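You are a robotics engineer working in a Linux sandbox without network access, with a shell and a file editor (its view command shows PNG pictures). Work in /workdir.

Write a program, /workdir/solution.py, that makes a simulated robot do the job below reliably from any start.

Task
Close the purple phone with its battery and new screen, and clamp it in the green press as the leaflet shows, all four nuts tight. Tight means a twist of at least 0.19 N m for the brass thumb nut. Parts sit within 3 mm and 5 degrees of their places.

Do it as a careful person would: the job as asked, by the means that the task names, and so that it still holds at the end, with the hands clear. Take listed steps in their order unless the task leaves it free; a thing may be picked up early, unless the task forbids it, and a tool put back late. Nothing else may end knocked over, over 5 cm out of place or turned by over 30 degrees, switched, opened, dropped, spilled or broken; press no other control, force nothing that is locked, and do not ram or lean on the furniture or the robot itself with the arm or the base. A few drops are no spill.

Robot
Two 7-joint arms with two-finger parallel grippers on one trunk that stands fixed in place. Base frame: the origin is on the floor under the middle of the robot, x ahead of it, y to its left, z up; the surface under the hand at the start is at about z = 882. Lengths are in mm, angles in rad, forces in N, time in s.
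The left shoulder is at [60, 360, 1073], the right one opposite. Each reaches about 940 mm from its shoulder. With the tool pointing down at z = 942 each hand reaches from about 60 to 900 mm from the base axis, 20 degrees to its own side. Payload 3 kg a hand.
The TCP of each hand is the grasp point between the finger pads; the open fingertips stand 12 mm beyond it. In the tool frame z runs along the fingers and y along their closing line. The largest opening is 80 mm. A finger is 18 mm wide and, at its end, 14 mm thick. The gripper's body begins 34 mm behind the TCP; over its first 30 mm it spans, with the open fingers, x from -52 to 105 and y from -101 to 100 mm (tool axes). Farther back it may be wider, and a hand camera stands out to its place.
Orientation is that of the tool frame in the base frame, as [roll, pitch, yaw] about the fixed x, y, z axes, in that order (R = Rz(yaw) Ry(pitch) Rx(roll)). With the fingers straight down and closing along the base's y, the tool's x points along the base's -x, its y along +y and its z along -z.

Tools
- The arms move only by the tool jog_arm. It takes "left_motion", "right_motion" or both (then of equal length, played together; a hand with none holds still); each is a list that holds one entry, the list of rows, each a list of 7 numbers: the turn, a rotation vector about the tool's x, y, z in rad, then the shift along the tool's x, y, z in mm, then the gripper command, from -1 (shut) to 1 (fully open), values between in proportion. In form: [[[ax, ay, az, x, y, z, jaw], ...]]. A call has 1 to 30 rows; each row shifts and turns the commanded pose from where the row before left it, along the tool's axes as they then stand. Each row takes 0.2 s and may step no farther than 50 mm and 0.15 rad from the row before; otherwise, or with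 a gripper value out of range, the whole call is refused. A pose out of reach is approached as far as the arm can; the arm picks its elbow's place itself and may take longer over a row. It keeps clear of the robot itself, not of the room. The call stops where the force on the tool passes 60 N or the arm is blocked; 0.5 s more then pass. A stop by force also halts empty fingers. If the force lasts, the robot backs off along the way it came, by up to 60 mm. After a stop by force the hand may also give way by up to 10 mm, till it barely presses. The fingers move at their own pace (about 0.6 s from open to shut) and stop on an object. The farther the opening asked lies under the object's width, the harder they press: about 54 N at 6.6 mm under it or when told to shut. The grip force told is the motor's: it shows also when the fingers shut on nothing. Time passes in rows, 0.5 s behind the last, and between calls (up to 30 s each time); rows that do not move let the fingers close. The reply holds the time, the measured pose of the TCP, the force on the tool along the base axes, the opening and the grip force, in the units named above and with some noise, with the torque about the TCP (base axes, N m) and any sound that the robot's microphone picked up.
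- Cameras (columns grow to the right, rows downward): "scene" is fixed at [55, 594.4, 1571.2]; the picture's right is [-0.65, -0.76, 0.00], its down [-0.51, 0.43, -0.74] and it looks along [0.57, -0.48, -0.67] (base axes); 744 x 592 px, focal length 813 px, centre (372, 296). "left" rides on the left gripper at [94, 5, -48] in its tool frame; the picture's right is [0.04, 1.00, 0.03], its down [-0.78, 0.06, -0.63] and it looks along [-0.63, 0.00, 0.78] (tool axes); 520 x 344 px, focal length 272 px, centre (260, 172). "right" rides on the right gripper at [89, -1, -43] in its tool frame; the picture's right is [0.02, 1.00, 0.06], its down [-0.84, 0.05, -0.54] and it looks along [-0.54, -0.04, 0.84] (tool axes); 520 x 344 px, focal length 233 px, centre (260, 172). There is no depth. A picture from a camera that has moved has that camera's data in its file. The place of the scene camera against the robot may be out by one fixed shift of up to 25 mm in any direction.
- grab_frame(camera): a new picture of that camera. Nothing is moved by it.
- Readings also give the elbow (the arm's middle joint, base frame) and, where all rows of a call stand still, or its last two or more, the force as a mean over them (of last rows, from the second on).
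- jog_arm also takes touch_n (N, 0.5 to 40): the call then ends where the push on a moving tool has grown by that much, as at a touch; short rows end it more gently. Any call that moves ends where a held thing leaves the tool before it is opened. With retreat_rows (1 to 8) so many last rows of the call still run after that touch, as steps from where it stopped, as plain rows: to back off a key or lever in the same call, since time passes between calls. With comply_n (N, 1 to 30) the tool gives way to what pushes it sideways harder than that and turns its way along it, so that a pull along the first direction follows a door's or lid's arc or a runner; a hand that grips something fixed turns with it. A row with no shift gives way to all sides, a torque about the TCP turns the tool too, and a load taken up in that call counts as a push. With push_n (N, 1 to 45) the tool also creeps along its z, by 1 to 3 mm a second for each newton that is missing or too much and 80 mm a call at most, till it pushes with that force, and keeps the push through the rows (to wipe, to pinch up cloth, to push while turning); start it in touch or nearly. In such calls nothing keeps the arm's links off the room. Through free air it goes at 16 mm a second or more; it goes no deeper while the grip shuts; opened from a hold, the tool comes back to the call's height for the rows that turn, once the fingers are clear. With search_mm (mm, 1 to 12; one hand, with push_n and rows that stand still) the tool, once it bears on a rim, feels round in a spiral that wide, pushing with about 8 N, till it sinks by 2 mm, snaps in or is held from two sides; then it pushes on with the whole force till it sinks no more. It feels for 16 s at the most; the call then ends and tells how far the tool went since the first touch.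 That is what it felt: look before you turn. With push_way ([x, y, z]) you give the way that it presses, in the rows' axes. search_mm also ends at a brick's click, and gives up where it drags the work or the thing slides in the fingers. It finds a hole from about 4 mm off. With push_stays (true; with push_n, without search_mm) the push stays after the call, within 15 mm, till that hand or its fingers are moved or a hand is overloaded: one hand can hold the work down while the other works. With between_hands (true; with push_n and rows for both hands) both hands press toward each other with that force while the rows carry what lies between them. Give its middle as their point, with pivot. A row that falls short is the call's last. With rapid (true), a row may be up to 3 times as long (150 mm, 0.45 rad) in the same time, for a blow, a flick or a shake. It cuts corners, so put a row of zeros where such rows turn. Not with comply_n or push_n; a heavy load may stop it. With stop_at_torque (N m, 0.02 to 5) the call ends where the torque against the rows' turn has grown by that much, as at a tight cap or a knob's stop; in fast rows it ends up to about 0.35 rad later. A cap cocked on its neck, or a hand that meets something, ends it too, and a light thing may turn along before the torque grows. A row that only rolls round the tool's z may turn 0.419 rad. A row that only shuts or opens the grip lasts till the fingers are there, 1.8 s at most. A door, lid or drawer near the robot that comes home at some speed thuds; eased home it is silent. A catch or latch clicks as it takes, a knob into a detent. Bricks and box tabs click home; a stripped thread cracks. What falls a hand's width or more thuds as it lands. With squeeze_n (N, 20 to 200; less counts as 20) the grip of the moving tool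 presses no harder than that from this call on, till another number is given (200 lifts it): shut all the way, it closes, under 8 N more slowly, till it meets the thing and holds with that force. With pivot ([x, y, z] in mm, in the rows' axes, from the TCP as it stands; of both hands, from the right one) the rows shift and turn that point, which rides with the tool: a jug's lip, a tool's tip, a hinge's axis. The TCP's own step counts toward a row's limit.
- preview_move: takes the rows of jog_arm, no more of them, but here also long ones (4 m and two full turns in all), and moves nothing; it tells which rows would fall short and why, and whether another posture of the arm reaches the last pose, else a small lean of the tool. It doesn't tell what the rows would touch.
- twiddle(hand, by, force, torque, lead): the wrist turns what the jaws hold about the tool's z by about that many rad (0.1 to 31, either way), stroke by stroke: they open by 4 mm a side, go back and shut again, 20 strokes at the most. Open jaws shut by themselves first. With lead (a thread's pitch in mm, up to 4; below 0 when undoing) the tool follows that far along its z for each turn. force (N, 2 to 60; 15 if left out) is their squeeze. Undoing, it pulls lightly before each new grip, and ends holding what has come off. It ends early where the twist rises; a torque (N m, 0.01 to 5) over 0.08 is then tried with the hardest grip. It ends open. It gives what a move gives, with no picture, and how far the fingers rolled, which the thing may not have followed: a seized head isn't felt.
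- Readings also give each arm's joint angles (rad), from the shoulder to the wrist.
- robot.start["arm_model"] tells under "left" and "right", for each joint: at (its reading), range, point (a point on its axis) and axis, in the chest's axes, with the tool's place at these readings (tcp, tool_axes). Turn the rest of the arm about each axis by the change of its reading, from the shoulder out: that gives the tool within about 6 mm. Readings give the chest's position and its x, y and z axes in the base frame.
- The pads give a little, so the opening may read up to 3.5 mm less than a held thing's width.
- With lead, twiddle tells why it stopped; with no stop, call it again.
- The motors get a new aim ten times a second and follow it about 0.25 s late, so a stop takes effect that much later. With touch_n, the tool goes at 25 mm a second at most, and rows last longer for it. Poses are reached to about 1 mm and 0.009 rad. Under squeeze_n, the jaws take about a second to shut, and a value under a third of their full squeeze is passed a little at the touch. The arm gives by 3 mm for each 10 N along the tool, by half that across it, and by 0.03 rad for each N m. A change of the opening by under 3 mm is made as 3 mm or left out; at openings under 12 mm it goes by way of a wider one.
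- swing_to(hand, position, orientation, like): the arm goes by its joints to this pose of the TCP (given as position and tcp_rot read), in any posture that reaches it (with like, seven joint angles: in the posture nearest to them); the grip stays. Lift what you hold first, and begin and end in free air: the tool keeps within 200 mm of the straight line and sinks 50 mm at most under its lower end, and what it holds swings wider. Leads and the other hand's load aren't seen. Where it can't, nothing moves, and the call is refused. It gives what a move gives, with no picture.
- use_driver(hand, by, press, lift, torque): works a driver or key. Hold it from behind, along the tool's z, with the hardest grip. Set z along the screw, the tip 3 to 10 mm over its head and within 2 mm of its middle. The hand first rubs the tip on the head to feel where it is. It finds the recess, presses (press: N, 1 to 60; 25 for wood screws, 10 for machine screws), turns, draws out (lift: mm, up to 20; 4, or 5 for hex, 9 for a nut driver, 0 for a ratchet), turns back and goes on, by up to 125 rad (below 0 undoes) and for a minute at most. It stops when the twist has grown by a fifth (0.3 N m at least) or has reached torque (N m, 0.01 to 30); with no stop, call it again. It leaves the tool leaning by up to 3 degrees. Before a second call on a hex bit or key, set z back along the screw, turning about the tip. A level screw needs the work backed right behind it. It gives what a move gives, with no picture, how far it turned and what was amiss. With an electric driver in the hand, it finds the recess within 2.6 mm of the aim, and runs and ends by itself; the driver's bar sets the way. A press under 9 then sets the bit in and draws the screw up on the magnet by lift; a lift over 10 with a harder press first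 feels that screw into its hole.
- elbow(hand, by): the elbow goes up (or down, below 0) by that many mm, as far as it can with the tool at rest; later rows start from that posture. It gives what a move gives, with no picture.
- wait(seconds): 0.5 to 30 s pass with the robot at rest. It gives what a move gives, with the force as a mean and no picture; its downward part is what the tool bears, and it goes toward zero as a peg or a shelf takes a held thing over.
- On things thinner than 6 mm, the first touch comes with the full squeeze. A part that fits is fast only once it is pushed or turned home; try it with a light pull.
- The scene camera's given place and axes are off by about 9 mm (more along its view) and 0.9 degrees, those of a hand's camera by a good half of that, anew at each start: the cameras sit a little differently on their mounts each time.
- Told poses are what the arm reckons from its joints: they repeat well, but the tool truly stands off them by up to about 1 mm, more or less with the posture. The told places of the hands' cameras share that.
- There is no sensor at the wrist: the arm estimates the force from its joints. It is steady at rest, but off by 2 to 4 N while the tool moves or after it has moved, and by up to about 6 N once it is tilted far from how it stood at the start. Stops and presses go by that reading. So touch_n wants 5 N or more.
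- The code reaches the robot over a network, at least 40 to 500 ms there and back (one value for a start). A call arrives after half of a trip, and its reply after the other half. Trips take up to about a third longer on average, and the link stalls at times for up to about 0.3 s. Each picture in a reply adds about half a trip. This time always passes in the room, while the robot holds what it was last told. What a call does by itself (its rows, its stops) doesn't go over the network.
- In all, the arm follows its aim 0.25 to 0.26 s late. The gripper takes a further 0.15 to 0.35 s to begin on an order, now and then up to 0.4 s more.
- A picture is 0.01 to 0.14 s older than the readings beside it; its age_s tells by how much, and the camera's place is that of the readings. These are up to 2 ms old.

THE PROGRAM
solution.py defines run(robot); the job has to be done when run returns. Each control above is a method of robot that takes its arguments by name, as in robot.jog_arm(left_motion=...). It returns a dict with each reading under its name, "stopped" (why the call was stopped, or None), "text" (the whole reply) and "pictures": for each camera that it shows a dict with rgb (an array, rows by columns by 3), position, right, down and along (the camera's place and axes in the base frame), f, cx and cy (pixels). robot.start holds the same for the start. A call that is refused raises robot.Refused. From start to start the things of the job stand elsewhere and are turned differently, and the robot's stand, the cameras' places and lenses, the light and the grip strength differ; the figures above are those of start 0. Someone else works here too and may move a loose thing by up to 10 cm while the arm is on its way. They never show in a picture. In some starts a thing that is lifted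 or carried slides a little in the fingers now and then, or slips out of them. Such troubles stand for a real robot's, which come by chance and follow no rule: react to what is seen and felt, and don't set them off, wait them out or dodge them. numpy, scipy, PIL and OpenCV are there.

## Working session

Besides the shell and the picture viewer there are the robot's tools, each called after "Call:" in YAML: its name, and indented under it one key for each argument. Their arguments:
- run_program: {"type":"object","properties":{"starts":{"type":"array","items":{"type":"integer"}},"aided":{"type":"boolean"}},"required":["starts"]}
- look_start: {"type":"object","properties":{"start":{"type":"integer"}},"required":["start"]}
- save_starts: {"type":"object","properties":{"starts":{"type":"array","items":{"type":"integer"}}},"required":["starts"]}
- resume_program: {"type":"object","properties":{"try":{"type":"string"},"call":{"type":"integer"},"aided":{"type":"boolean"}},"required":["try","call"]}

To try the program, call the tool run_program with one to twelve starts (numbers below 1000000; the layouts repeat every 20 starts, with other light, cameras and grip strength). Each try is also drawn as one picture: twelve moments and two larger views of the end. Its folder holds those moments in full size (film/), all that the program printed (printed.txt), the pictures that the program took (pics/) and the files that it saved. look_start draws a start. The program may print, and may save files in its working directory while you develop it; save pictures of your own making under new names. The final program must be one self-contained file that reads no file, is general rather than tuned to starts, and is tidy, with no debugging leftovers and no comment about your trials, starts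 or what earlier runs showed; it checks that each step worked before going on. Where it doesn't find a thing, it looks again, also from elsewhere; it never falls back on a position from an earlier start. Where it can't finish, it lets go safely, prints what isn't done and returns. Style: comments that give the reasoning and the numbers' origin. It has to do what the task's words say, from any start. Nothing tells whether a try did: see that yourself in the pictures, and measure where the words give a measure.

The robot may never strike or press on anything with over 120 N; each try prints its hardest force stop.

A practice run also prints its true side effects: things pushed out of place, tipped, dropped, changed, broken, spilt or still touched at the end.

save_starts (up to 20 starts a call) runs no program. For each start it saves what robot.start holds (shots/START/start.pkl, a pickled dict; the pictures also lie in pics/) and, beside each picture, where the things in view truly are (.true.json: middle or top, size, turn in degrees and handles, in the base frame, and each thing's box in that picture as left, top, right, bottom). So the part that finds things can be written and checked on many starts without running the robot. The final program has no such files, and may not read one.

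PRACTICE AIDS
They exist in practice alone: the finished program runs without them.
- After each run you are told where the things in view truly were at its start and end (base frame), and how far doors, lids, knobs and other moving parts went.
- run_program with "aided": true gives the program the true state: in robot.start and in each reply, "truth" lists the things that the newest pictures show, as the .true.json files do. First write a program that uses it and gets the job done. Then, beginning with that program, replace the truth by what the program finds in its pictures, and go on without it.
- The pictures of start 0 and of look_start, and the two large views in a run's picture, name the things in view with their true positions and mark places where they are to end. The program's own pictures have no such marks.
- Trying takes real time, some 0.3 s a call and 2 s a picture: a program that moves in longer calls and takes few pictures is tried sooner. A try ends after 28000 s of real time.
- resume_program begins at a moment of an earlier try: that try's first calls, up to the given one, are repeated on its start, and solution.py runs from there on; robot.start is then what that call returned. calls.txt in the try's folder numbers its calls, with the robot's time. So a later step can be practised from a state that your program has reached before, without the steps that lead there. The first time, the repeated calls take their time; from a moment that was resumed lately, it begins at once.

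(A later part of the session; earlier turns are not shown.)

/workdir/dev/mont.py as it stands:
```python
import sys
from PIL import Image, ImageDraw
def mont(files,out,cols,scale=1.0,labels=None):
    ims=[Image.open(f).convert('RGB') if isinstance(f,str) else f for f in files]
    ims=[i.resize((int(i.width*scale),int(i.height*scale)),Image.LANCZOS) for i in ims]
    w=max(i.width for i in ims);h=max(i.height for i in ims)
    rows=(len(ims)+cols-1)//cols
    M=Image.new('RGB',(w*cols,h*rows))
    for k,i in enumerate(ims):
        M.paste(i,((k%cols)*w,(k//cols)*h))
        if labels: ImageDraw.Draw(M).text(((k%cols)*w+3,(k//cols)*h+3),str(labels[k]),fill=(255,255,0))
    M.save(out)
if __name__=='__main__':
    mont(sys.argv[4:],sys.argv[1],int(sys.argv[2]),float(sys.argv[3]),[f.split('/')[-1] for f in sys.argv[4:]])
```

View /workdir/tmp/b.png

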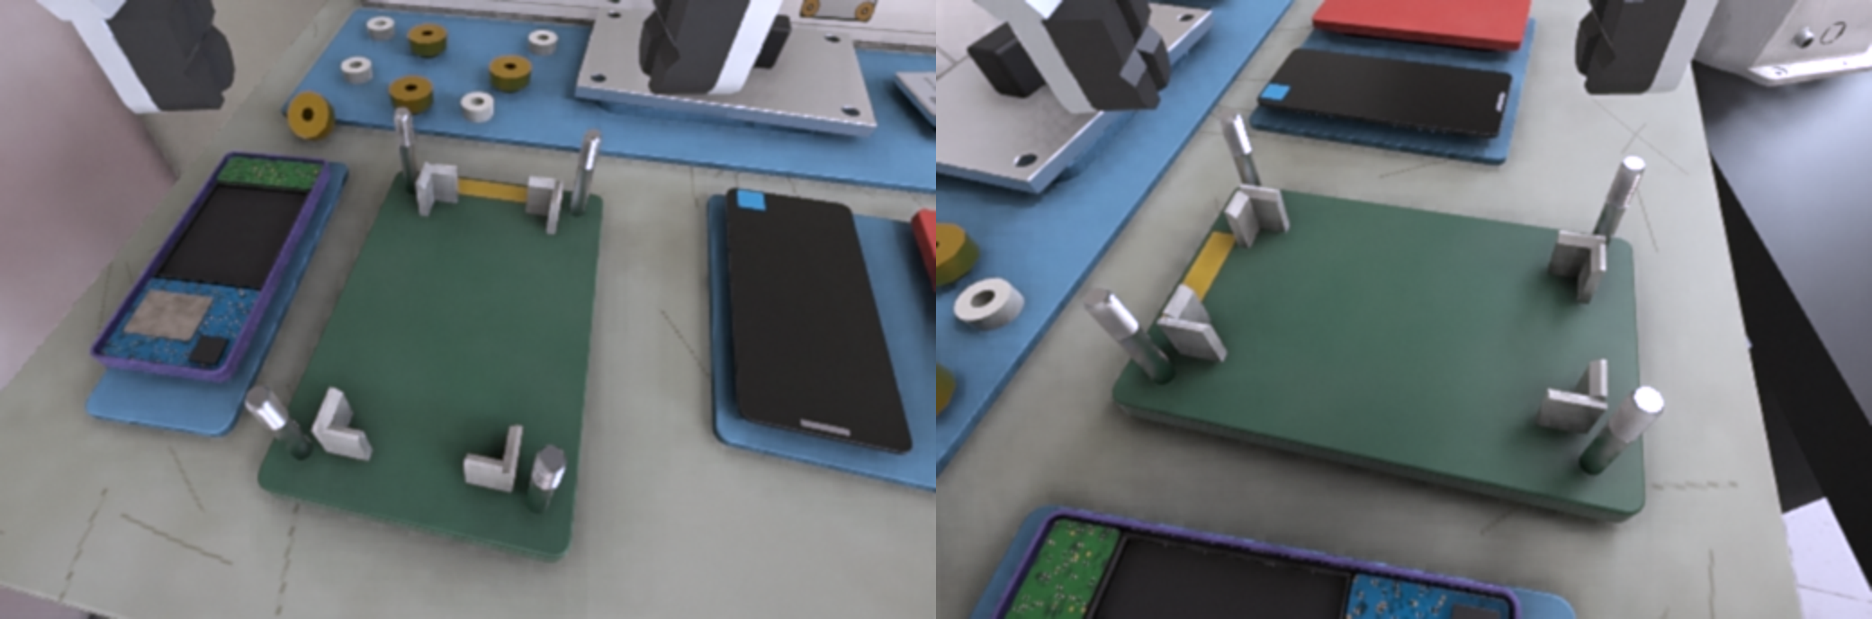

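```bash
cd /workdir && ls -la . src dev runs && cat src/10_head.py && cat src/20_models.py
```

```text
.:
total 44
drwxr-xr-x  9 agent agent 4096 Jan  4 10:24 .
drwxr-xr-x 22 root  root  4096 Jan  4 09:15 ..
drwxr-xr-x  2 agent agent 4096 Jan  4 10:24 dev
drwxr-xr-x  2 agent agent 4096 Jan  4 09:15 pics
drwxr-xr-x 11 agent agent 4096 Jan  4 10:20 runs
drwxr-xr-x 42 agent agent 4096 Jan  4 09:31 shots
-rw-r--r--  1 agent agent 4365 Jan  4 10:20 solution.py
drwxr-xr-x  2 agent agent 4096 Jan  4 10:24 src
drwxr-xr-x  3 agent agent 4096 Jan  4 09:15 start0
drwxr-xr-x  2 agent agent 4096 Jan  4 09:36 tmp

dev:
total 40
drwxr-xr-x 2 agent agent 4096 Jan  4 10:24 .
drwxr-xr-x 9 agent agent 4096 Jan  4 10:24 ..
-rw-r--r-- 1 agent agent 1958 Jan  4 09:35 ba.py
-rw-r--r-- 1 agent agent 1846 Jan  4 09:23 base0.py
-rw-r--r-- 1 agent agent  734 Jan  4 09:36 base1.py
-rw-r--r-- 1 agent agent  942 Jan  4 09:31 geo.py
-rw-r--r-- 1 agent agent 1774 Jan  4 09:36 meas.py
-rw-r--r-- 1 agent agent  727 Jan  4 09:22 mont.py
-rw-r--r-- 1 agent agent 1923 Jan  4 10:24 off.py
-rw-r--r-- 1 agent agent  971 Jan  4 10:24 t1.py

runs:
total 44
drwxr-xr-x 11 agent agent 4096 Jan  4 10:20 .
drwxr-xr-x  9 agent agent 4096 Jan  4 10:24 ..
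drwxr-xr-x  3 agent agent 4096 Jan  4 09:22 002_start1
drwxr-xr-x  4 agent agent 4096 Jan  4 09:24 003_start4
drwxr-xr-x  4 agent agent 4096 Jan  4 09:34 005_start0
drwxr-xr-x  4 agent agent 4096 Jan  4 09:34 005_start9
drwxr-xr-x  4 agent agent 4096 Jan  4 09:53 006_start4
drwxr-xr-x  4 agent agent 4096 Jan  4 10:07 007_start4
drwxr-xr-x  4 agent agent 4096 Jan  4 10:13 008_start4
drwxr-xr-x  4 agent agent 4096 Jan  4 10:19 009_start4
drwxr-xr-x  4 agent agent 4096 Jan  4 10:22 010_start4

src:
total 36
drwxr-xr-x 2 agent agent  4096 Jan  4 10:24 .
drwxr-xr-x 9 agent agent  4096 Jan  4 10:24 ..
-rw-r--r-- 1 agent agent  2437 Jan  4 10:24 10_head.py
-rw-r--r-- 1 agent agent  9100 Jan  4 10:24 20_models.py
-rw-r--r-- 1 agent agent 11555 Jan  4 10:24 30_vision.py
"""Closes the phone and clamps it in the screen press, in the leaflet's order.

Pad, phone, battery, screen, pad, pressure plate, four spacers, four thumb nuts.
The phone's green board and the screen's blue tab go to the press's yellow mark,
the battery's gold contact toward the phone's blue board.

The fits are about half a millimetre, while the told place of a hand camera is
off by 5 mm. So each hand first calibrates its camera on the press. After that
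a thing is found by its colours and measured by fitting the edges of its model:
before the grip, in the hand just over its place, and after it is let go.

Poses are 4 x 4 matrices; lengths are in mm, angles in rad.
"""
import cv2
import numpy as np
from scipy.spatial.transform import Rotation


class Trouble(Exception):
    """A step that did not work out; the text says what was amiss."""


# ---------------------------------------------------------------- geometry

UP = np.array([0.0, 0.0, 1.0])


def shift(x=0.0, y=0.0, z=0.0):
    pose = np.eye(4)
    pose[:3, 3] = x, y, z
    return pose


def turn(x=0.0, y=0.0, z=0.0):
    pose = np.eye(4)
    pose[:3, :3] = Rotation.from_rotvec([x, y, z]).as_matrix()
    return pose


def from_step(step):
    """The pose for a shift and a rotation vector (six numbers)."""
    return shift(*step[:3]) @ turn(*step[3:])


def step_between(start, end):
    """The shift and rotation vector from one pose to another, in the first one's axes."""
    relative = np.linalg.inv(start) @ end
    return np.r_[relative[:3, 3], Rotation.from_matrix(relative[:3, :3]).as_rotvec()]


def outward(pose, points):
    """Points given in the pose's frame, in the frame that the pose is given in."""
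    return np.asarray(points) @ pose[:3, :3].T + pose[:3, 3]


def inward(pose, points):
    return (np.asarray(points) - pose[:3, 3]) @ pose[:3, :3]


def unit(vectors):
    return vectors / (np.linalg.norm(vectors, axis=-1, keepdims=True) + 1e-9)


def wrap(angle, period=2 * np.pi):
    return (angle + period / 2) % period - period / 2


def heading(pose):
    """The turn about the vertical, read from the y axis, so that it suits things and tools alike."""
    return np.arctan2(-pose[0, 1], pose[1, 1])


def tilt(pose):
    return np.arccos(min(1.0, abs(pose[2, 2])))


def level_distance(one, other):
    return np.linalg.norm(one[:2, 3] - other[:2, 3])


DOWN = turn(y=np.pi)  # the tool with its fingers straight down, at heading 0


# ------------------------------------------------------------------ models
# Sizes were measured in calibrated close views and are those of a kit whose
# press is 176 mm long; all parts of a kit share one scale, found at run time.
# A model's origin is the middle of its underside, x runs along its length.

# Which way the colour (red, green, blue) changes when an edge is crossed inward.
ANY, DARKER, LIGHTER = (0, 0, 0), (-1, -1, -1), (1, 0.7, 0.4)
REDDER, YELLOWER, BRASSIER = (1, -0.5, -0.5), (1, 0.5, -0.3), (0.3, -0.2, -1)
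BLUER, GREENER, PURPLER = (0, 0.6, 1), (0, 1, 0), (0, -1, 0.3)


def outline(length, width, corner, spacing=2.5):
    """Points and outward normals round a rectangle with round corners (or a circle)."""
    points, normals = [], []
    half = np.array([length / 2 - corner, width / 2 - corner, 0])
    for quarter in range(4):
        normal, along = turn(z=quarter * np.pi / 2)[:3, :2].T
        side = 2 * abs(along @ half)
        count = int(side / spacing)
        for place in (np.arange(count) - (count - 1) / 2) * spacing:
            points.append(normal * (half + corner) + along * place)
            normals.append(normal)
        count = int(np.ceil(corner * 0.6))
        for angle in (np.arange(count) + 0.5) * np.pi / 2 / max(count, 1):
            radial = normal * np.cos(angle) + along * np.sin(angle)
            points.append((normal + along) * half + radial * corner)
            normals.append(radial)
    return np.array(points), np.array(normals)


class Model:
    """A thing's solids (which hide and obstruct), edges (to measure it) and colours (to find it)."""

    def __init__(self, name, length, width, height, symmetry):
        self.name, self.length, self.width, self.height = name, length, width, height
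        self.symmetry = symmetry  # the turn after which it looks the same; 0 if it is round
        self.solids, self.patches = [], []
        self.edges = np.zeros((0, 15))

    def _add_edges(self, points, tangents, faces, least, bevel, tint):
        """An edge shows where the normal of its sight plane is within acos(least) of `faces`."""
        columns = [points, tangents, faces, [least], [bevel], unit(np.array(tint, float)), [len(self.solids) - 1]]
        rows = np.hstack([np.broadcast_to(c, (len(points), np.shape(c)[-1])) for c in columns])
        self.edges = np.vstack([self.edges, rows])

    def block(self, x, y, length, width, low, high, corner=0.0, bevel=0.0, tint=ANY, rims=(-1, 1)):
        """An upright block, seen by its silhouette; `rims` tells which of its lower and upper rim show."""
        middle = np.array([x, y, (low + high) / 2])
        half = np.array([length, width, high - low]) / 2
        self.solids.append((middle, half, corner))
        points, normals = outline(length, width, corner)
        heights = np.outer(np.arange(1.5 + bevel - half[2], half[2] - 1 - bevel, 2.0), UP)
        for way in (1, -1):
            for rim in rims:
                axis = middle + points - normals * bevel + UP * rim * (half[2] - bevel)
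                self._add_edges(axis, way * np.cross(UP, normals), unit(normals + rim * UP), 0.707, bevel, tint)
            for signs in np.array([[1, 1, 0], [1, -1, 0], [-1, 1, 0], [-1, -1, 0]]):
                self._add_edges(middle + signs * (half - corner) + heights, way * UP, unit(signs), 0.707, corner, tint)

    def mark(self, x, y, length, width, height, corner=0.0, tint=ANY):
        """The border of a flat patch or of a hole, seen from above."""
        points, normals = outline(length, width, corner)
        self._add_edges(points + [x, y, height], np.cross(UP, normals), normals, 0.15, 0, tint)

    def paint(self, colour, weight, x, y, length, width, height, corner=0.0, band=None):
        """A patch (or a band inside its border) that has this colour, or lacks it if the weight is negative."""
        grid = np.mgrid[-length / 2 + 0.5:length / 2, -width / 2 + 0.5:width / 2].reshape(2, -1).T
        depth = -rounded_distance(grid, np.array([length, width]) / 2, corner)
        grid = grid[(depth > 0) & (depth < (band or np.inf))]
        self.patches.append((colour, weight, np.c_[grid + [x, y], np.full(len(grid), height)]))


def rounded_distance(points, half, corner):
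    """Signed distance in the plane from a rectangle with round corners."""
    beyond = np.abs(points) - half + corner
    return np.linalg.norm(np.maximum(beyond, 0), axis=-1) + np.minimum(beyond.max(-1), 0) - corner


BASE_TOP, STUD_TOP = 14.0, 60.0
STUDS = np.array([[-72.4, 43.2], [72.4, -43.2], [-72.4, -43.2], [72.4, 43.2]])  # crosswise
BAY_MIDDLE, BAY_FLOOR = 10.5, 2.8  # the battery's bay in the phone
HANDLE_WIDTH, HANDLE_TOP = 20.0, 34.0


def press_model():
    model = Model("press", 176, 112, BASE_TOP, 2 * np.pi)
    model.block(0, 0, 176, 112, 0, BASE_TOP, corner=7, bevel=1.0, tint=DARKER)
    model.mark(78.8, 0, 11.5, 48, BASE_TOP + 0.3, tint=YELLOWER)
    for x, y in STUDS:
        model.block(np.sign(x) * 68.1, np.sign(y) * 24.8, 3, 16.4, BASE_TOP, 33, rims=(1,))
        model.block(np.sign(x) * 61.8, np.sign(y) * 31.5, 15.6, 3, BASE_TOP, 33, rims=(1,))
        model.block(x, y, 7, 7, BASE_TOP + 6, 44, corner=3.5, rims=())
        model.block(x, y, 8, 8, 44, STUD_TOP, corner=4, bevel=1.2, rims=(1,))
    model.paint("green", 0.5, 0, 0, 174, 110, BASE_TOP, band=18)
    model.paint("green", -0.5, 0, 0, 204, 140, BASE_TOP, band=8)
    model.paint("green", 0.2, 0, 0, 100, 60, BASE_TOP)
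    model.paint("yellow", 0.3, 79.5, 0, 9, 30, BASE_TOP)
    return model


def pad_model():
    model = Model("pad", 132, 59, 6, np.pi)
    model.block(0, 0, 132, 59, 0, 6, corner=5, bevel=0.8, tint=REDDER)
    model.paint("red", 1, 0, 0, 132, 59, 6)
    model.paint("red", -0.8, 0, 0, 150, 77, 6, band=6)
    return model


def phone_model():
    model = Model("phone", 132, 59, 8, 2 * np.pi)
    model.block(0, 0, 132, 59, 0, 8, corner=6, bevel=0.6, tint=PURPLER)
    model.mark(-43.4, 0, 41.2, 54, 5, corner=3, tint=BLUER)
    model.mark(54, 0, 20, 54, 5, corner=3, tint=GREENER)
    model.mark(-41.8, 7.3, 22.5, 31, 6, tint=LIGHTER)
    model.paint("purple", 0.25, 0, 0, 132, 59, 8, band=2)
    model.paint("dark", 0.3, BAY_MIDDLE, 0, 62, 50, 5)
    model.paint("green", 0.3, 54, 0, 18, 52, 5)
    model.paint("pale", 0.15, -41.8, 7.3, 21, 29, 6)
    return model


def battery_model():
    model = Model("battery", 62, 50, 4, 2 * np.pi)
    model.block(0, 0, 62, 50, 0, 4, corner=1.5, bevel=0.8)
    model.mark(-26.5, 0, 7, 48, 4.1, tint=DARKER)
    model.mark(-26.5, 13.9, 5.6, 12.5, 4.2, tint=YELLOWER)
    model.paint("pale", 0.3, 4, 0, 52, 48, 4)
    model.paint("dark", 0.35, -26.5, -8, 6, 30, 4)
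    model.paint("yellow", 0.35, -26.5, 13.9, 5, 12, 4)
    model.paint("yellow", -0.5, -26.5, 13.9, 19, 26, 4, band=4)
    model.paint("dark", -0.5, 4, 0, 50, 46, 4)
    return model


def screen_model():
    model = Model("screen", 132, 59, 2.4, 2 * np.pi)
    model.block(0, 0, 132, 59, 0, 2.4, corner=6, bevel=0.4, tint=DARKER)
    model.mark(57.7, 18.6, 12.6, 13, 2.6, tint=BLUER)
    model.mark(-62.7, 0, 2.6, 16.6, 2.5, tint=LIGHTER)
    model.paint("dark", 0.45, 0, 0, 130, 57, 2.4)
    model.paint("dark", -0.4, 0, 0, 148, 75, 2.4, band=5)
    model.paint("blue", 0.3, 57.7, 18.6, 11, 11, 2.4)
    model.paint("dark", 0.25, 57.7, -10, 14, 36, 2.4)
    model.paint("blue", -0.5, -8, 0, 112, 55, 2.4)
    return model


def plate_model():
    model = Model("pressure plate", 168, 108, 8, np.pi)
    model.block(0, 0, 168, 108, 0, 8, bevel=0.3)
    for x, y in STUDS:
        model.mark(x, y, 10, 10, 8, corner=5)
    model.block(0, 0, 60, HANDLE_WIDTH, 8, HANDLE_TOP, corner=3, bevel=2.5, tint=DARKER)
    model.paint("pale", 0.5, 0, 0, 166, 106, 8, band=22)
    model.paint("pale", -0.15, 0, 0, 186, 126, 8, band=7)
    model.paint("dark", 0.25, 0, 0, 58, 18, HANDLE_TOP)
    model.paint("dark", 0.25, 0, 0, 58, 18, 10)
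    return model


def spacer_model():
    model = Model("spacer", 20, 20, 8, 0)
    model.block(0, 0, 20, 20, 0, 8, corner=10, bevel=0.2, tint=LIGHTER)
    model.mark(0, 0, 9, 9, 8, corner=4.5, tint=DARKER)
    model.paint("white", 1, 0, 0, 19, 19, 8, corner=9.5, band=4.5)
    model.paint("white", -0.5, 0, 0, 5, 5, 8, corner=2.5)
    model.paint("white", -1, 0, 0, 35, 35, 5, corner=17.5, band=4)
    return model


def nut_model():
    model = Model("nut", 27.6, 27.6, 14, 0)  # twelve-sided: 28 over the corners, 27 over the flats
    model.block(0, 0, 27.4, 27.4, 0, 14, corner=13.7, tint=BRASSIER)
    model.mark(0, 0, 8.2, 8.2, 14, corner=4.1, tint=DARKER)
    model.paint("yellow", 1, 0, 0, 26, 26, 14, corner=13, band=8)
    model.paint("yellow", -0.4, 0, 0, 5, 5, 14, corner=2.5)
    model.paint("yellow", -1, 0, 0, 48, 48, 9, corner=24, band=4)
    return model


PRESS, PAD, PHONE, BATTERY = press_model(), pad_model(), phone_model(), battery_model()
SCREEN, PLATE, SPACER, NUT = screen_model(), plate_model(), spacer_model(), nut_model()


class Thing:
    """One part, with the pose in which it was last seen."""

    def __init__(self, model, pose):
        self.model, self.pose = model, pose
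```

```bash
cd /workdir && cat src/30_vision.py && cat dev/off.py && cat dev/t1.py
```

```text
# ------------------------------------------------------------------ seeing

FINGERTIP = 12.0  # beyond the TCP


def hand_solids(opening):
    """Fingers, body, cable box and camera in the tool frame, from the robot's description."""
    boxes = [([0, 0, -64], [28, 101, 30]), ([-40, 0, -58], [12, 25, 22]), ([95, 0, -60], [22, 22, 24])]
    for side in (1, -1):
        boxes.append(([0, side * (opening / 2 + 7), 2], [9.5, 7, 10]))
        boxes.append(([0, side * (opening / 2 + 14), -21], [11, 14, 13]))
    return [(np.array(middle, float), np.array(half, float), 0.0) for middle, half in boxes]


def ramp(value, low, high):
    return np.clip((value - low) / (high - low), 0, 1)


class Eye:
    """What has been learnt about one camera."""

    def __init__(self):
        self.error = np.eye(4)  # its true pose in the frame of its told pose
        self.grey = None  # the colour in which it shows the bench


class Shot:
    """One picture, with colours relative to the bench's, and the hand that took it."""

    def __init__(self, picture, eye, tool, opening):
        self.eye, self.tool, self.opening = eye, tool, opening
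        self.told = np.eye(4)
        self.told[:3] = np.stack([picture[key] for key in ("right", "down", "along", "position")], axis=1)
        self.focal = picture["f"]
        self.centre = np.array([picture["cx"], picture["cy"]]) - 0.5  # pixel 0 spans 0 to 1
        rgb = cv2.GaussianBlur(np.asarray(picture["rgb"], np.float32), (0, 0), 0.6)
        if eye.grey is None:
            eye.grey = self._bench_colour(rgb)
        self.rgb = rgb / eye.grey
        self.sway = np.zeros(6)  # the arm's own error in this posture, while several shots are fitted together
        self._colours = None

    @staticmethod
    def _bench_colour(rgb):
        """Most of a wide view is bench, wall and paper: the commonest hue is grey under this light."""
        pixels = rgb.reshape(-1, 3)[::7] + 1
        pixels = pixels[pixels.sum(1) > np.percentile(pixels.sum(1), 40)]
        hues = pixels / pixels.sum(1, keepdims=True)
        spread = np.linalg.norm(hues - np.median(hues, axis=0), axis=1)
        return np.median(pixels[spread < np.median(spread)], axis=0)

    @property
    def camera(self):
        return self.told @ self.eye.error @ from_step(self.sway)

    def pixels(self, points):
        seen = inward(self.camera, points)
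        return self.centre + self.focal * seen[..., :2] / np.maximum(seen[..., 2:], 1)

    def inside(self, pixels, margin=0.0):
        return np.all((pixels > margin) & (pixels < np.array(self.rgb.shape[1::-1]) - 1 - margin), axis=-1)

    def colour(self, name):
        """For each pixel, from 0 to 1, how clearly it has the named colour."""
        if self._colours is None:
            red, green, blue = np.moveaxis(self.rgb, -1, 0)
            most, least = self.rgb.max(-1), self.rgb.min(-1)
            size = most + 0.15  # keeps the grain of dark pixels from passing for a hue
            neutral = ramp((most - least) / size, 0.36, 0.22)
            self._colours = {
                "red": ramp((red - green) / size, 0.3, 0.45) * ramp((green - blue) / size, 0.2, 0.1),
                "yellow": ramp((np.minimum(red, green) - blue) / size, 0.12, 0.24),
                "green": ramp((green - np.maximum(red, 0.92 * blue)) / size, 0.05, 0.13)
                * ramp((green - blue) / size, 0.0, 0.05),
                "blue": ramp((np.minimum(blue, 1.25 * green) - red) / size, 0.15, 0.28)
                * ramp((blue - green) / size, -0.06, 0.0),
                "purple": ramp((np.minimum(1.15 * red, blue) - green) / size, 0.03, 0.12)
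                * ramp((blue - green) / size, 0.08, 0.16),
                "dark": ramp(most, 0.7, 0.5) * ramp((most - least) / size, 0.3, 0.18),
                "pale": neutral * ramp(most, 0.55, 0.75),
                "white": neutral * ramp(least, 0.85, 1.35),
            }
        return self._colours[name]


def sample(image, pixels, outside=cv2.BORDER_REPLICATE):
    pixels = np.ascontiguousarray(pixels, np.float32)
    return cv2.remap(image, pixels, None, cv2.INTER_LINEAR, borderMode=outside)


def hidden_by(solids, points, viewpoint, grow):
    """For each point and solid: does the solid's box cut the line from the point to the viewpoint?"""
    middles = np.array([middle for middle, _, _ in solids])
    halves = np.array([half for _, half, _ in solids]) + grow
    ways = unit(viewpoint - points)[:, None] + 1e-9
    one, other = (middles - halves - points[:, None]) / ways, (middles + halves - points[:, None]) / ways
    enter, leave = np.minimum(one, other).max(-1), np.maximum(one, other).min(-1)
    return (leave > np.maximum(enter, 1.5)) & (enter < np.linalg.norm(viewpoint - points, axis=1)[:, None])


# How far a pose may be off, along and about the thing's own x, y and z.
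LYING = np.array([15, 15, 8, 0.003, 0.003, 0.3])
ANYHOW = np.array([15, 15, 15, 0.4, 0.4, 0.4])
SWAY = np.array([0.25] * 3 + [0.001] * 3)  # a told tool pose is true to about 1 mm at worst
MOUNT = np.array([5.0] * 3 + [0.01] * 3)  # a hand camera's told place: about 5 mm and half a degree
# How far an edge is sought (pixels), round by round.
WIDE, NARROW = (14, 10, 7, 5, 3.5, 2.5, 2), (6, 4, 3, 2, 2)


class Scene:
    """The things found so far, and the means to find and measure them."""

    def __init__(self):
        self.scale = 0.97  # the middle of the kits' sizes, until it is measured
        self.things = []

    def solids(self, thing):
        return [(middle * self.scale, half * self.scale, corner * self.scale)
                for middle, half, corner in thing.model.solids]

    def _visible_edges(self, thing, shot):
        """The model's edge points that this shot shows, with their tangents, normals and tints."""
        axis, tangent, faces, least, bevel, tint, owner = np.split(thing.model.edges, [3, 6, 9, 10, 11, 14], axis=1)
        viewpoint = shot.camera[:3, 3]
        normal = unit(np.cross(tangent, inward(thing.pose, viewpoint) - axis * self.scale))
        local = (axis + bevel * normal) * self.scale
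        keep = np.flatnonzero(((normal * faces).sum(1) > least[:, 0])
                              & shot.inside(shot.pixels(outward(thing.pose, local)), 3))
        own = hidden_by(self.solids(thing), local[keep] + 0.6 * normal[keep], inward(thing.pose, viewpoint), 0)
        own[np.arange(len(keep)), owner[keep, 0].astype(int)] = False
        keep = keep[~own.any(1)]
        covers = [(shot.tool, hand_solids(shot.opening), 1.0)]
        covers += [(other.pose, self.solids(other), 0.0) for other in self.things
                   if other is not thing and level_distance(other.pose, thing.pose) < 160]
        for pose, solids, grow in covers:
            points = inward(pose, outward(thing.pose, local[keep]))
            keep = keep[~hidden_by(solids, points, inward(pose, viewpoint), grow).any(1)]
        return local[keep], tangent[keep], normal[keep], tint[keep]

    def _match_edges(self, thing, shot, reach):
        """Seeks each visible edge across its run. Gives its point, the way sought and the miss (NaN: none found)."""
        local, tangent, normal, tint = self._visible_edges(thing, shot)
        if not len(local):
            return local, np.zeros((0, 2)), np.zeros(0)
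        pixels, ahead, outside = (shot.pixels(outward(thing.pose, local + d)) for d in (0, tangent, normal))
        along = unit(ahead - pixels)
        across = along[:, ::-1] * [1, -1]
        across *= np.sign((across * (outside - pixels)).sum(1, keepdims=True))
        offsets = np.arange(-reach - 1, reach + 1.1, 0.5)
        line = pixels[:, None] + offsets[:, None] * across[:, None]
        profile = sum(sample(shot.rgb, line + side * along[:, None]) for side in (-1, 0, 1)) / 3
        change = profile[:, :-2] - profile[:, 2:]
        strength = np.where(tint.any(1)[:, None], (change * tint[:, None]).sum(2), np.linalg.norm(change, axis=2))
        before, here, after = strength[:, :-2], strength[:, 1:-1], strength[:, 2:]
        offsets = offsets[2:-2]
        # Grain makes steps of up to 0.03 of the bench's brightness per pixel.
        merit = here * ((here >= before) & (here > after) & (here > 0.035)) * np.exp(-2 * (offsets / reach) ** 2)
        best = np.arange(len(local)), merit.argmax(1)
        bend = np.minimum(before[best] - 2 * here[best] + after[best], -1e-6)
        miss = offsets[best[1]] + 0.25 * (before[best] - after[best]) / bend
        return local, across, np.where(merit[best] > 0, miss, np.nan)

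    def _edge_equations(self, thing, shot, reach):
        """The misses, and how they change with the thing's pose, the camera's pose and the scale."""
        local, across, miss = self._match_edges(thing, shot, reach)
        found = np.isfinite(miss)
        local, across, miss = local[found], across[found], miss[found]
        relative = np.linalg.inv(shot.camera) @ thing.pose
        seen = outward(relative, local)
        slope = np.c_[across, -(across * seen[:, :2]).sum(1) / seen[:, 2]] * shot.focal / seen[:, 2:]
        own = slope @ relative[:3, :3]
        return miss, np.c_[own, np.cross(local, own)], -np.c_[slope, np.cross(seen, slope)], (own * local).sum(1)

    def fit(self, thing, shots, doubt, reaches=WIDE, calibrate=False):
        """Moves the thing's pose onto the edges in the shots; `calibrate` also fits the camera's mount and the scale.

        Unknowns: the pose (6), the mount (6), the scale (1), and each shot's sway (6 each).
        Returns the share of the visible edges that lie within a pixel of the model.
        """
        eye, first = shots[0].eye, thing.pose
        fixed = 1e-6
        doubts = np.r_[doubt, np.r_[MOUNT, 0.05] if calibrate else [fixed] * 7,
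                       np.tile(SWAY if len(shots) > 1 else [fixed] * 6, len(shots))]
        for reach in reaches:
            rows, misses = [], []
            for index, shot in enumerate(shots):
                miss, by_pose, by_camera, by_scale = self._edge_equations(thing, shot, reach)
                row = np.zeros((len(miss), len(doubts)))
                row[:, :13] = np.c_[by_pose, by_camera, by_scale]
                row[:, 13 + 6 * index:19 + 6 * index] = by_camera
                rows.append(row * doubts)
                misses.append(miss)
            rows, misses = np.vstack(rows), np.concatenate(misses)
            strain = np.r_[step_between(first, thing.pose), step_between(np.eye(4), eye.error) * calibrate, 0,
                           np.concatenate([shot.sway for shot in shots])] / doubts
            step = np.zeros(len(doubts))
            for spread in np.array([1, 0.5, 0.3, 0.25]) * reach:  # Cauchy weights shed the wrong matches
                weighted = rows.T / (1 + ((misses - rows @ step) / spread) ** 2) ** 2
                step = np.linalg.solve(weighted @ rows + np.eye(len(doubts)), weighted @ misses - strain)
            step *= doubts
            thing.pose = thing.pose @ from_step(step[:6])
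            if calibrate:
                eye.error = eye.error @ from_step(step[6:12])
                self.scale *= 1 + step[12]
            for index, shot in enumerate(shots):
                shot.sway = shot.sway + step[13 + 6 * index:19 + 6 * index]
        share = self.edge_share(thing, shots)
        for shot in shots:
            shot.sway = np.zeros(6)
        return share

    def edge_share(self, thing, shots):
        misses = np.concatenate([self._match_edges(thing, shot, 2)[2] for shot in shots])
        return np.sum(np.abs(misses) < 1) / max(len(misses), 10)


"""offline helpers"""
import glob,pickle,sys,json,time
sys.path.insert(0,'/workdir/dev')
from mont import mont
from PIL import Image, ImageDraw
for _f in sorted(glob.glob('/workdir/src/[1-8]*.py')): exec(compile(open(_f).read(),_f,'exec'))
np.set_printoptions(precision=2,suppress=True,linewidth=220)
def note(*a,**k): pass
def toolpose(st,h):
    T=np.eye(4);T[:3,3]=st[h+'_position'];T[:3,:3]=Rotation.from_euler('xyz',st[h+'_tcp_rot']).as_matrix();return T
def mkshot(p,eye,h): return Shot(p,eye,toolpose(p['state'],h),p['state'][h+'_gripper_width'])
def tpose(t): return shift(*t['centre'][:2],t['foot_top_z'][0])@turn(z=np.radians(t['yaw']))
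MODELS=dict(press=PRESS,pad=PAD,phone=PHONE,battery=BATTERY,screen=SCREEN,plate=PLATE,spacer=SPACER,nut=NUT)
def truth(s):
    T={}
    for s in(s%20,s%20+20):
      for c in ['scene','left','right']:
        for t in json.load(open(f'/workdir/shots/{s}/pics/000_{c}.true.json'))['things']:
            if 'yaw' in t and t['name'].split()[-1] in MODELS and not any(u['name']==t['name'] and np.linalg.norm(np.subtract(u['centre'],t['centre']))<6 for u in T.values()): T[len(T)]=t
    return list(T.values())
def truescene(s):
    sc=Scene();T=truth(s);sc.things=[Thing(MODELS[t['name'].split()[-1]],tpose(t)) for t in T]
    sc.scale=[t for t in T if t['name'].endswith('press')][0]['size'][0]/176;return sc
def draw(sc,things,shot,k=2,crop=False):
    im=Image.fromarray(np.clip(shot.rgb*150,0,255).astype(np.uint8)).resize((shot.rgb.shape[1]*k,shot.rgb.shape[0]*k),Image.BICUBIC);d=ImageDraw.Draw(im);A=[]
    for t in things:
        l,a,m=sc._match_edges(t,shot,2)
        for p,e in zip((shot.pixels(outward(t.pose,l))+.5)*k-.5,m):
            d.rectangle([p[0],p[1],p[0]+1,p[1]+1],fill=(0,255,0) if abs(e)<.5 else (255,255,0) if abs(e)<1 else (255,0,255));A.append(p)
    if crop and A: A=np.array(A);im=im.crop((*(A.min(0)-25),*(A.max(0)+25)))
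    return im.rotate(180)
from off import *
for run,s in(('005_start0',0),('005_start9',9)):
    P=pickle.load(open(f'/workdir/runs/{run}/pics.pkl','rb'))
    sc=truescene(s);press=[t for t in sc.things if t.model is PRESS][0];print('true',sc.scale,press.pose[:3,3]);sc.scale=.97
    press.pose=press.pose@shift(4,-3,6)@turn(z=.03)
    eye=Eye();shots=[];t0=time.time()
    for k in range(12):
        shots.append(mkshot(P[f'l_press{k}'],eye,'left'))
        q=sc.fit(press,shots,LYING,calibrate=True)
        if k in(0,3,5,8,11):print(k,round(q,2),step_between(np.eye(4),eye.error)*[1,1,1,1e3,1e3,1e3],round(sc.scale,4),step_between(np.eye(4),press.pose)*[1,1,1,57.3,57.3,57.3])
    print(time.time()-t0,eye.grey)
    T=press.pose.copy()
    for sh in shots:
        press.pose=T;q=sc.fit(press,[sh],np.array([5,5,5,.001,.001,.1]),NARROW);print(round(q,2),step_between(T,press.pose)*[1,1,1,1e3,1e3,1e3])
    press.pose=T
mont([draw(sc,[press],shots[k]) for k in(1,7)],'/workdir/tmp/b.png',2,.9)
```

```bash
cd /workdir && cat dev/base0.py dev/base1.py && cat dev/mont.py && cat solution.py | tail -60
```

```text
import numpy as np, pickle, time
from scipy.spatial.transform import Rotation as Rot
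from PIL import Image
DOWN=np.diag([-1.,1,-1])
def Rz(a): return Rot.from_euler('z',a).as_matrix()
def Ry(a): return Rot.from_euler('y',a).as_matrix()
def Rx(a): return Rot.from_euler('x',a).as_matrix()
class B:
    def __init__(s,robot):
        s.r=robot;s.last=robot.start;s.jaw={'left':1,'right':1};s.pics={}
    def pose(s,h):
        return np.array(s.last[h+'_position'],float),Rot.from_euler('xyz',s.last[h+'_tcp_rot']).as_matrix()
    def show(s,h,tag=''):
        l=s.last
        print(tag,'t',l['time'],l[h+'_position'],l[h+'_tcp_rot'],'F',l[h+'_ft_force'],'T',l[h+'_ft_torque'],'w',l[h+'_gripper_width'],l[h+'_finger_force'],l['stopped'])
    def jog(s,h,rows,**k):
        s.last={**s.last,**s.r.jog_arm(**{h+'_motion':[[list(map(float,r)) for r in rows]]},**k)};return s.last
    def go(s,h,p,R=None,step=45,jaw=None,**k):
        p0,R0=s.pose(h)
        if R is None:R=R0
        if jaw is not None:s.jaw[h]=jaw
        p=np.array(p,float);w=Rot.from_matrix(R0.T@R).as_rotvec()
        n=int(max(1,np.ceil(np.linalg.norm(p-p0)/step),np.ceil(np.linalg.norm(w)/.14)))
        rows=[];Rc=R0
        for i in range(n):
            rows.append([*(w/n),*(Rc.T@(p-p0)/n),s.jaw[h]]);Rc=Rc@Rot.from_rotvec(w/n).as_matrix()
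        for i in range(0,n,30):
            s.jog(h,rows[i:i+30],**k)
            if s.last['stopped']:break
        p1,R1=s.pose(h)
        s.show(h,f'go {np.round(p,1)} err {np.round(p1-p,1)} {np.round(Rot.from_matrix(R1@R.T).as_rotvec(),3)}')
    def pic(s,c,name):
        r=s.r.grab_frame(camera=c);p=r['pictures'][c];s.pics[name]=dict(p,truth=r.get('truth'),state={k:v for k,v in s.last.items() if k not in('pictures',)})
        Image.fromarray(p['rgb']).save(name+'.png');pickle.dump(s.pics,open('pics.pkl','wb'));return r
import builtins
_log=open('log.txt','w')
def print(*a): builtins.print(*a,file=_log,flush=True)
np.set_printoptions(precision=2,suppress=True,linewidth=200)
def settle(b,h,p,R,n=3):
    for i in range(n):
        p1,R1=b.pose(h)
        if np.linalg.norm(p1-p)<.25 and np.linalg.norm(Rot.from_matrix(R1@R.T).as_rotvec())<.0025: break
        b.go(h,p,R)
def jaw(b,h,w,**k):
    b.jaw[h]=w/40-1;b.jog(h,[[0,0,0,0,0,0,b.jaw[h]]],**k);b.show(h,'jaw')
def tr(r,n): return [t for t in r['truth'] if t['name'].endswith(n)]
def brief(r): print('TRUTH','; '.join(f"{t['name'].split()[-1]} {t['centre']} {t['yaw']} T{t['tilt']} {t['foot_top_z']}" for t in r['truth'] if 'yaw' in t and np.hypot(t['centre'][0]-PC[0],t['centre'][1]-PC[1])<100))
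import sys
from PIL import Image, ImageDraw
def mont(files,out,cols,scale=1.0,labels=None):
    ims=[Image.open(f).convert('RGB') if isinstance(f,str) else f for f in files]
    ims=[i.resize((int(i.width*scale),int(i.height*scale)),Image.LANCZOS) for i in ims]
    w=max(i.width for i in ims);h=max(i.height for i in ims)
    rows=(len(ims)+cols-1)//cols
    M=Image.new('RGB',(w*cols,h*rows))
    for k,i in enumerate(ims):
        M.paste(i,((k%cols)*w,(k//cols)*h))
        if labels: ImageDraw.Draw(M).text(((k%cols)*w+3,(k//cols)*h+3),str(labels[k]),fill=(255,255,0))
    M.save(out)
if __name__=='__main__':
    mont(sys.argv[4:],sys.argv[1],int(sys.argv[2]),float(sys.argv[3]),[f.split('/')[-1] for f in sys.argv[4:]])
    def show(s,h,tag=''):
        l=s.last
        print(tag,'t',l['time'],l[h+'_position'],l[h+'_tcp_rot'],'F',l[h+'_ft_force'],'T',l[h+'_ft_torque'],'w',l[h+'_gripper_width'],l[h+'_finger_force'],l['stopped'])
    def jog(s,h,rows,**k):
        s.last={**s.last,**s.r.jog_arm(**{h+'_motion':[[list(map(float,r)) for r in rows]]},**k)};return s.last
    def go(s,h,p,R=None,step=45,jaw=None,**k):
        p0,R0=s.pose(h)
        if R is None:R=R0
        if jaw is not None:s.jaw[h]=jaw
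        p=np.array(p,float);w=Rot.from_matrix(R0.T@R).as_rotvec()
        n=int(max(1,np.ceil(np.linalg.norm(p-p0)/step),np.ceil(np.linalg.norm(w)/.14)))
        rows=[];Rc=R0
        for i in range(n):
            rows.append([*(w/n),*(Rc.T@(p-p0)/n),s.jaw[h]]);Rc=Rc@Rot.from_rotvec(w/n).as_matrix()
        for i in range(0,n,30):
            s.jog(h,rows[i:i+30],**k)
            if s.last['stopped']:break
        p1,R1=s.pose(h)
        s.show(h,f'go {np.round(p,1)} err {np.round(p1-p,1)} {np.round(Rot.from_matrix(R1@R.T).as_rotvec(),3)}')
    def pic(s,c,name):
        r=s.r.grab_frame(camera=c);p=r['pictures'][c];s.pics[name]=dict(p,truth=r.get('truth'),state={k:v for k,v in s.last.items() if k not in('pictures',)})
        Image.fromarray(p['rgb']).save(name+'.png');pickle.dump(s.pics,open('pics.pkl','wb'));return r
import builtins
_log=open('log.txt','w')
def print(*a): builtins.print(*a,file=_log,flush=True)
np.set_printoptions(precision=2,suppress=True,linewidth=200)
def settle(b,h,p,R,n=3):
    for i in range(n):
        p1,R1=b.pose(h)
        if np.linalg.norm(p1-p)<.25 and np.linalg.norm(Rot.from_matrix(R1@R.T).as_rotvec())<.0025: break
        b.go(h,p,R)
def jaw(b,h,w,**k):
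    b.jaw[h]=w/40-1;b.jog(h,[[0,0,0,0,0,0,b.jaw[h]]],**k);b.show(h,'jaw')
def tr(r,n): return [t for t in r['truth'] if t['name'].endswith(n)]
def brief(r): print('TRUTH','; '.join(f"{t['name'].split()[-1]} {t['centre']} {t['yaw']} T{t['tilt']} {t['foot_top_z']}" for t in r['truth'] if 'yaw' in t and np.hypot(t['centre'][0]-PC[0],t['centre'][1]-PC[1])<100))
def run(robot):
    b=B(robot);h='left';rng=np.random.default_rng(0)
    p,R=b.pose(h);A=[p,R];D=[]
    def go(p,R,step=45,hold=0,tag='',**k):
        p=np.array(p,float);p0,R0=A;w=Rot.from_matrix(R0.T@R).as_rotvec()
        n=int(max(1,np.ceil(np.linalg.norm(p-p0)/step),np.ceil(np.linalg.norm(w)/.14)));rows=[];Rc=R0
        for i in range(n):
            rows.append([*(w/n),*(Rc.T@(p-p0)/n),1]);Rc=Rc@Rot.from_rotvec(w/n).as_matrix()
        b.jog(h,rows+[[0]*6+[1]]*hold,**k);A[:]=[p,R];p1,R1=b.pose(h)
        D.append((tag,np.r_[p1-p,1000*Rot.from_matrix(R1@R.T).as_rotvec()],b.last['time'],b.last['left_ft_force']))
    for i in range(14):
        q=np.array([rng.uniform(330,550),rng.uniform(100,300),1040]);R=Rz(rng.uniform(-.5,.3))@DOWN
        go(q,R,tag='a big');go(q,R,tag='b hold1');go(q,R,hold=3,tag='c hold4')
        go(q-[0,0,30],R,step=15,hold=2,tag='d down30+2')
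        go(q-[0,0,40],R,step=2,touch_n=10,tag='e slow10')
        go(q-[0,0,42],R,step=2,touch_n=10,tag='f slow2')
        go(q-[0,0,45],R,step=.5,tag='g crawl3')
        for k in range(3):
            e=D[-1][1] if k==0 else D[-1][1]+np.r_[A[0]-(q-[0,0,45]),1000*Rot.from_matrix(A[1]@R.T).as_rotvec()]
            go(A[0]-e[:3]*.7,Rot.from_rotvec(-e[3:]*.0007).as_matrix()@A[1],tag=f'h fix{k} vs aim')
            p1,R1=b.pose(h);D.insert(0,(f'i fix{k} vs goal',np.r_[p1-(q-[0,0,45]),1000*Rot.from_matrix(R1@R.T).as_rotvec()],0,[0,0,0]))
        b.last=robot.wait(seconds=1);p1,R1=b.pose(h);D.append(('j wait',np.r_[p1-A[0],1000*Rot.from_matrix(R1@A[1].T).as_rotvec()],0,[0,0,0]))
    for t in sorted(set(d[0] for d in D)):
        E=np.array([d[1] for d in D if d[0]==t]);print(t,'mean',E.mean(0),'sd',E.std(0),np.std([d[3] for d in D if d[0]==t],axis=0))
    for d in D[-22:]:print(d[0],d[1],d[2])
```

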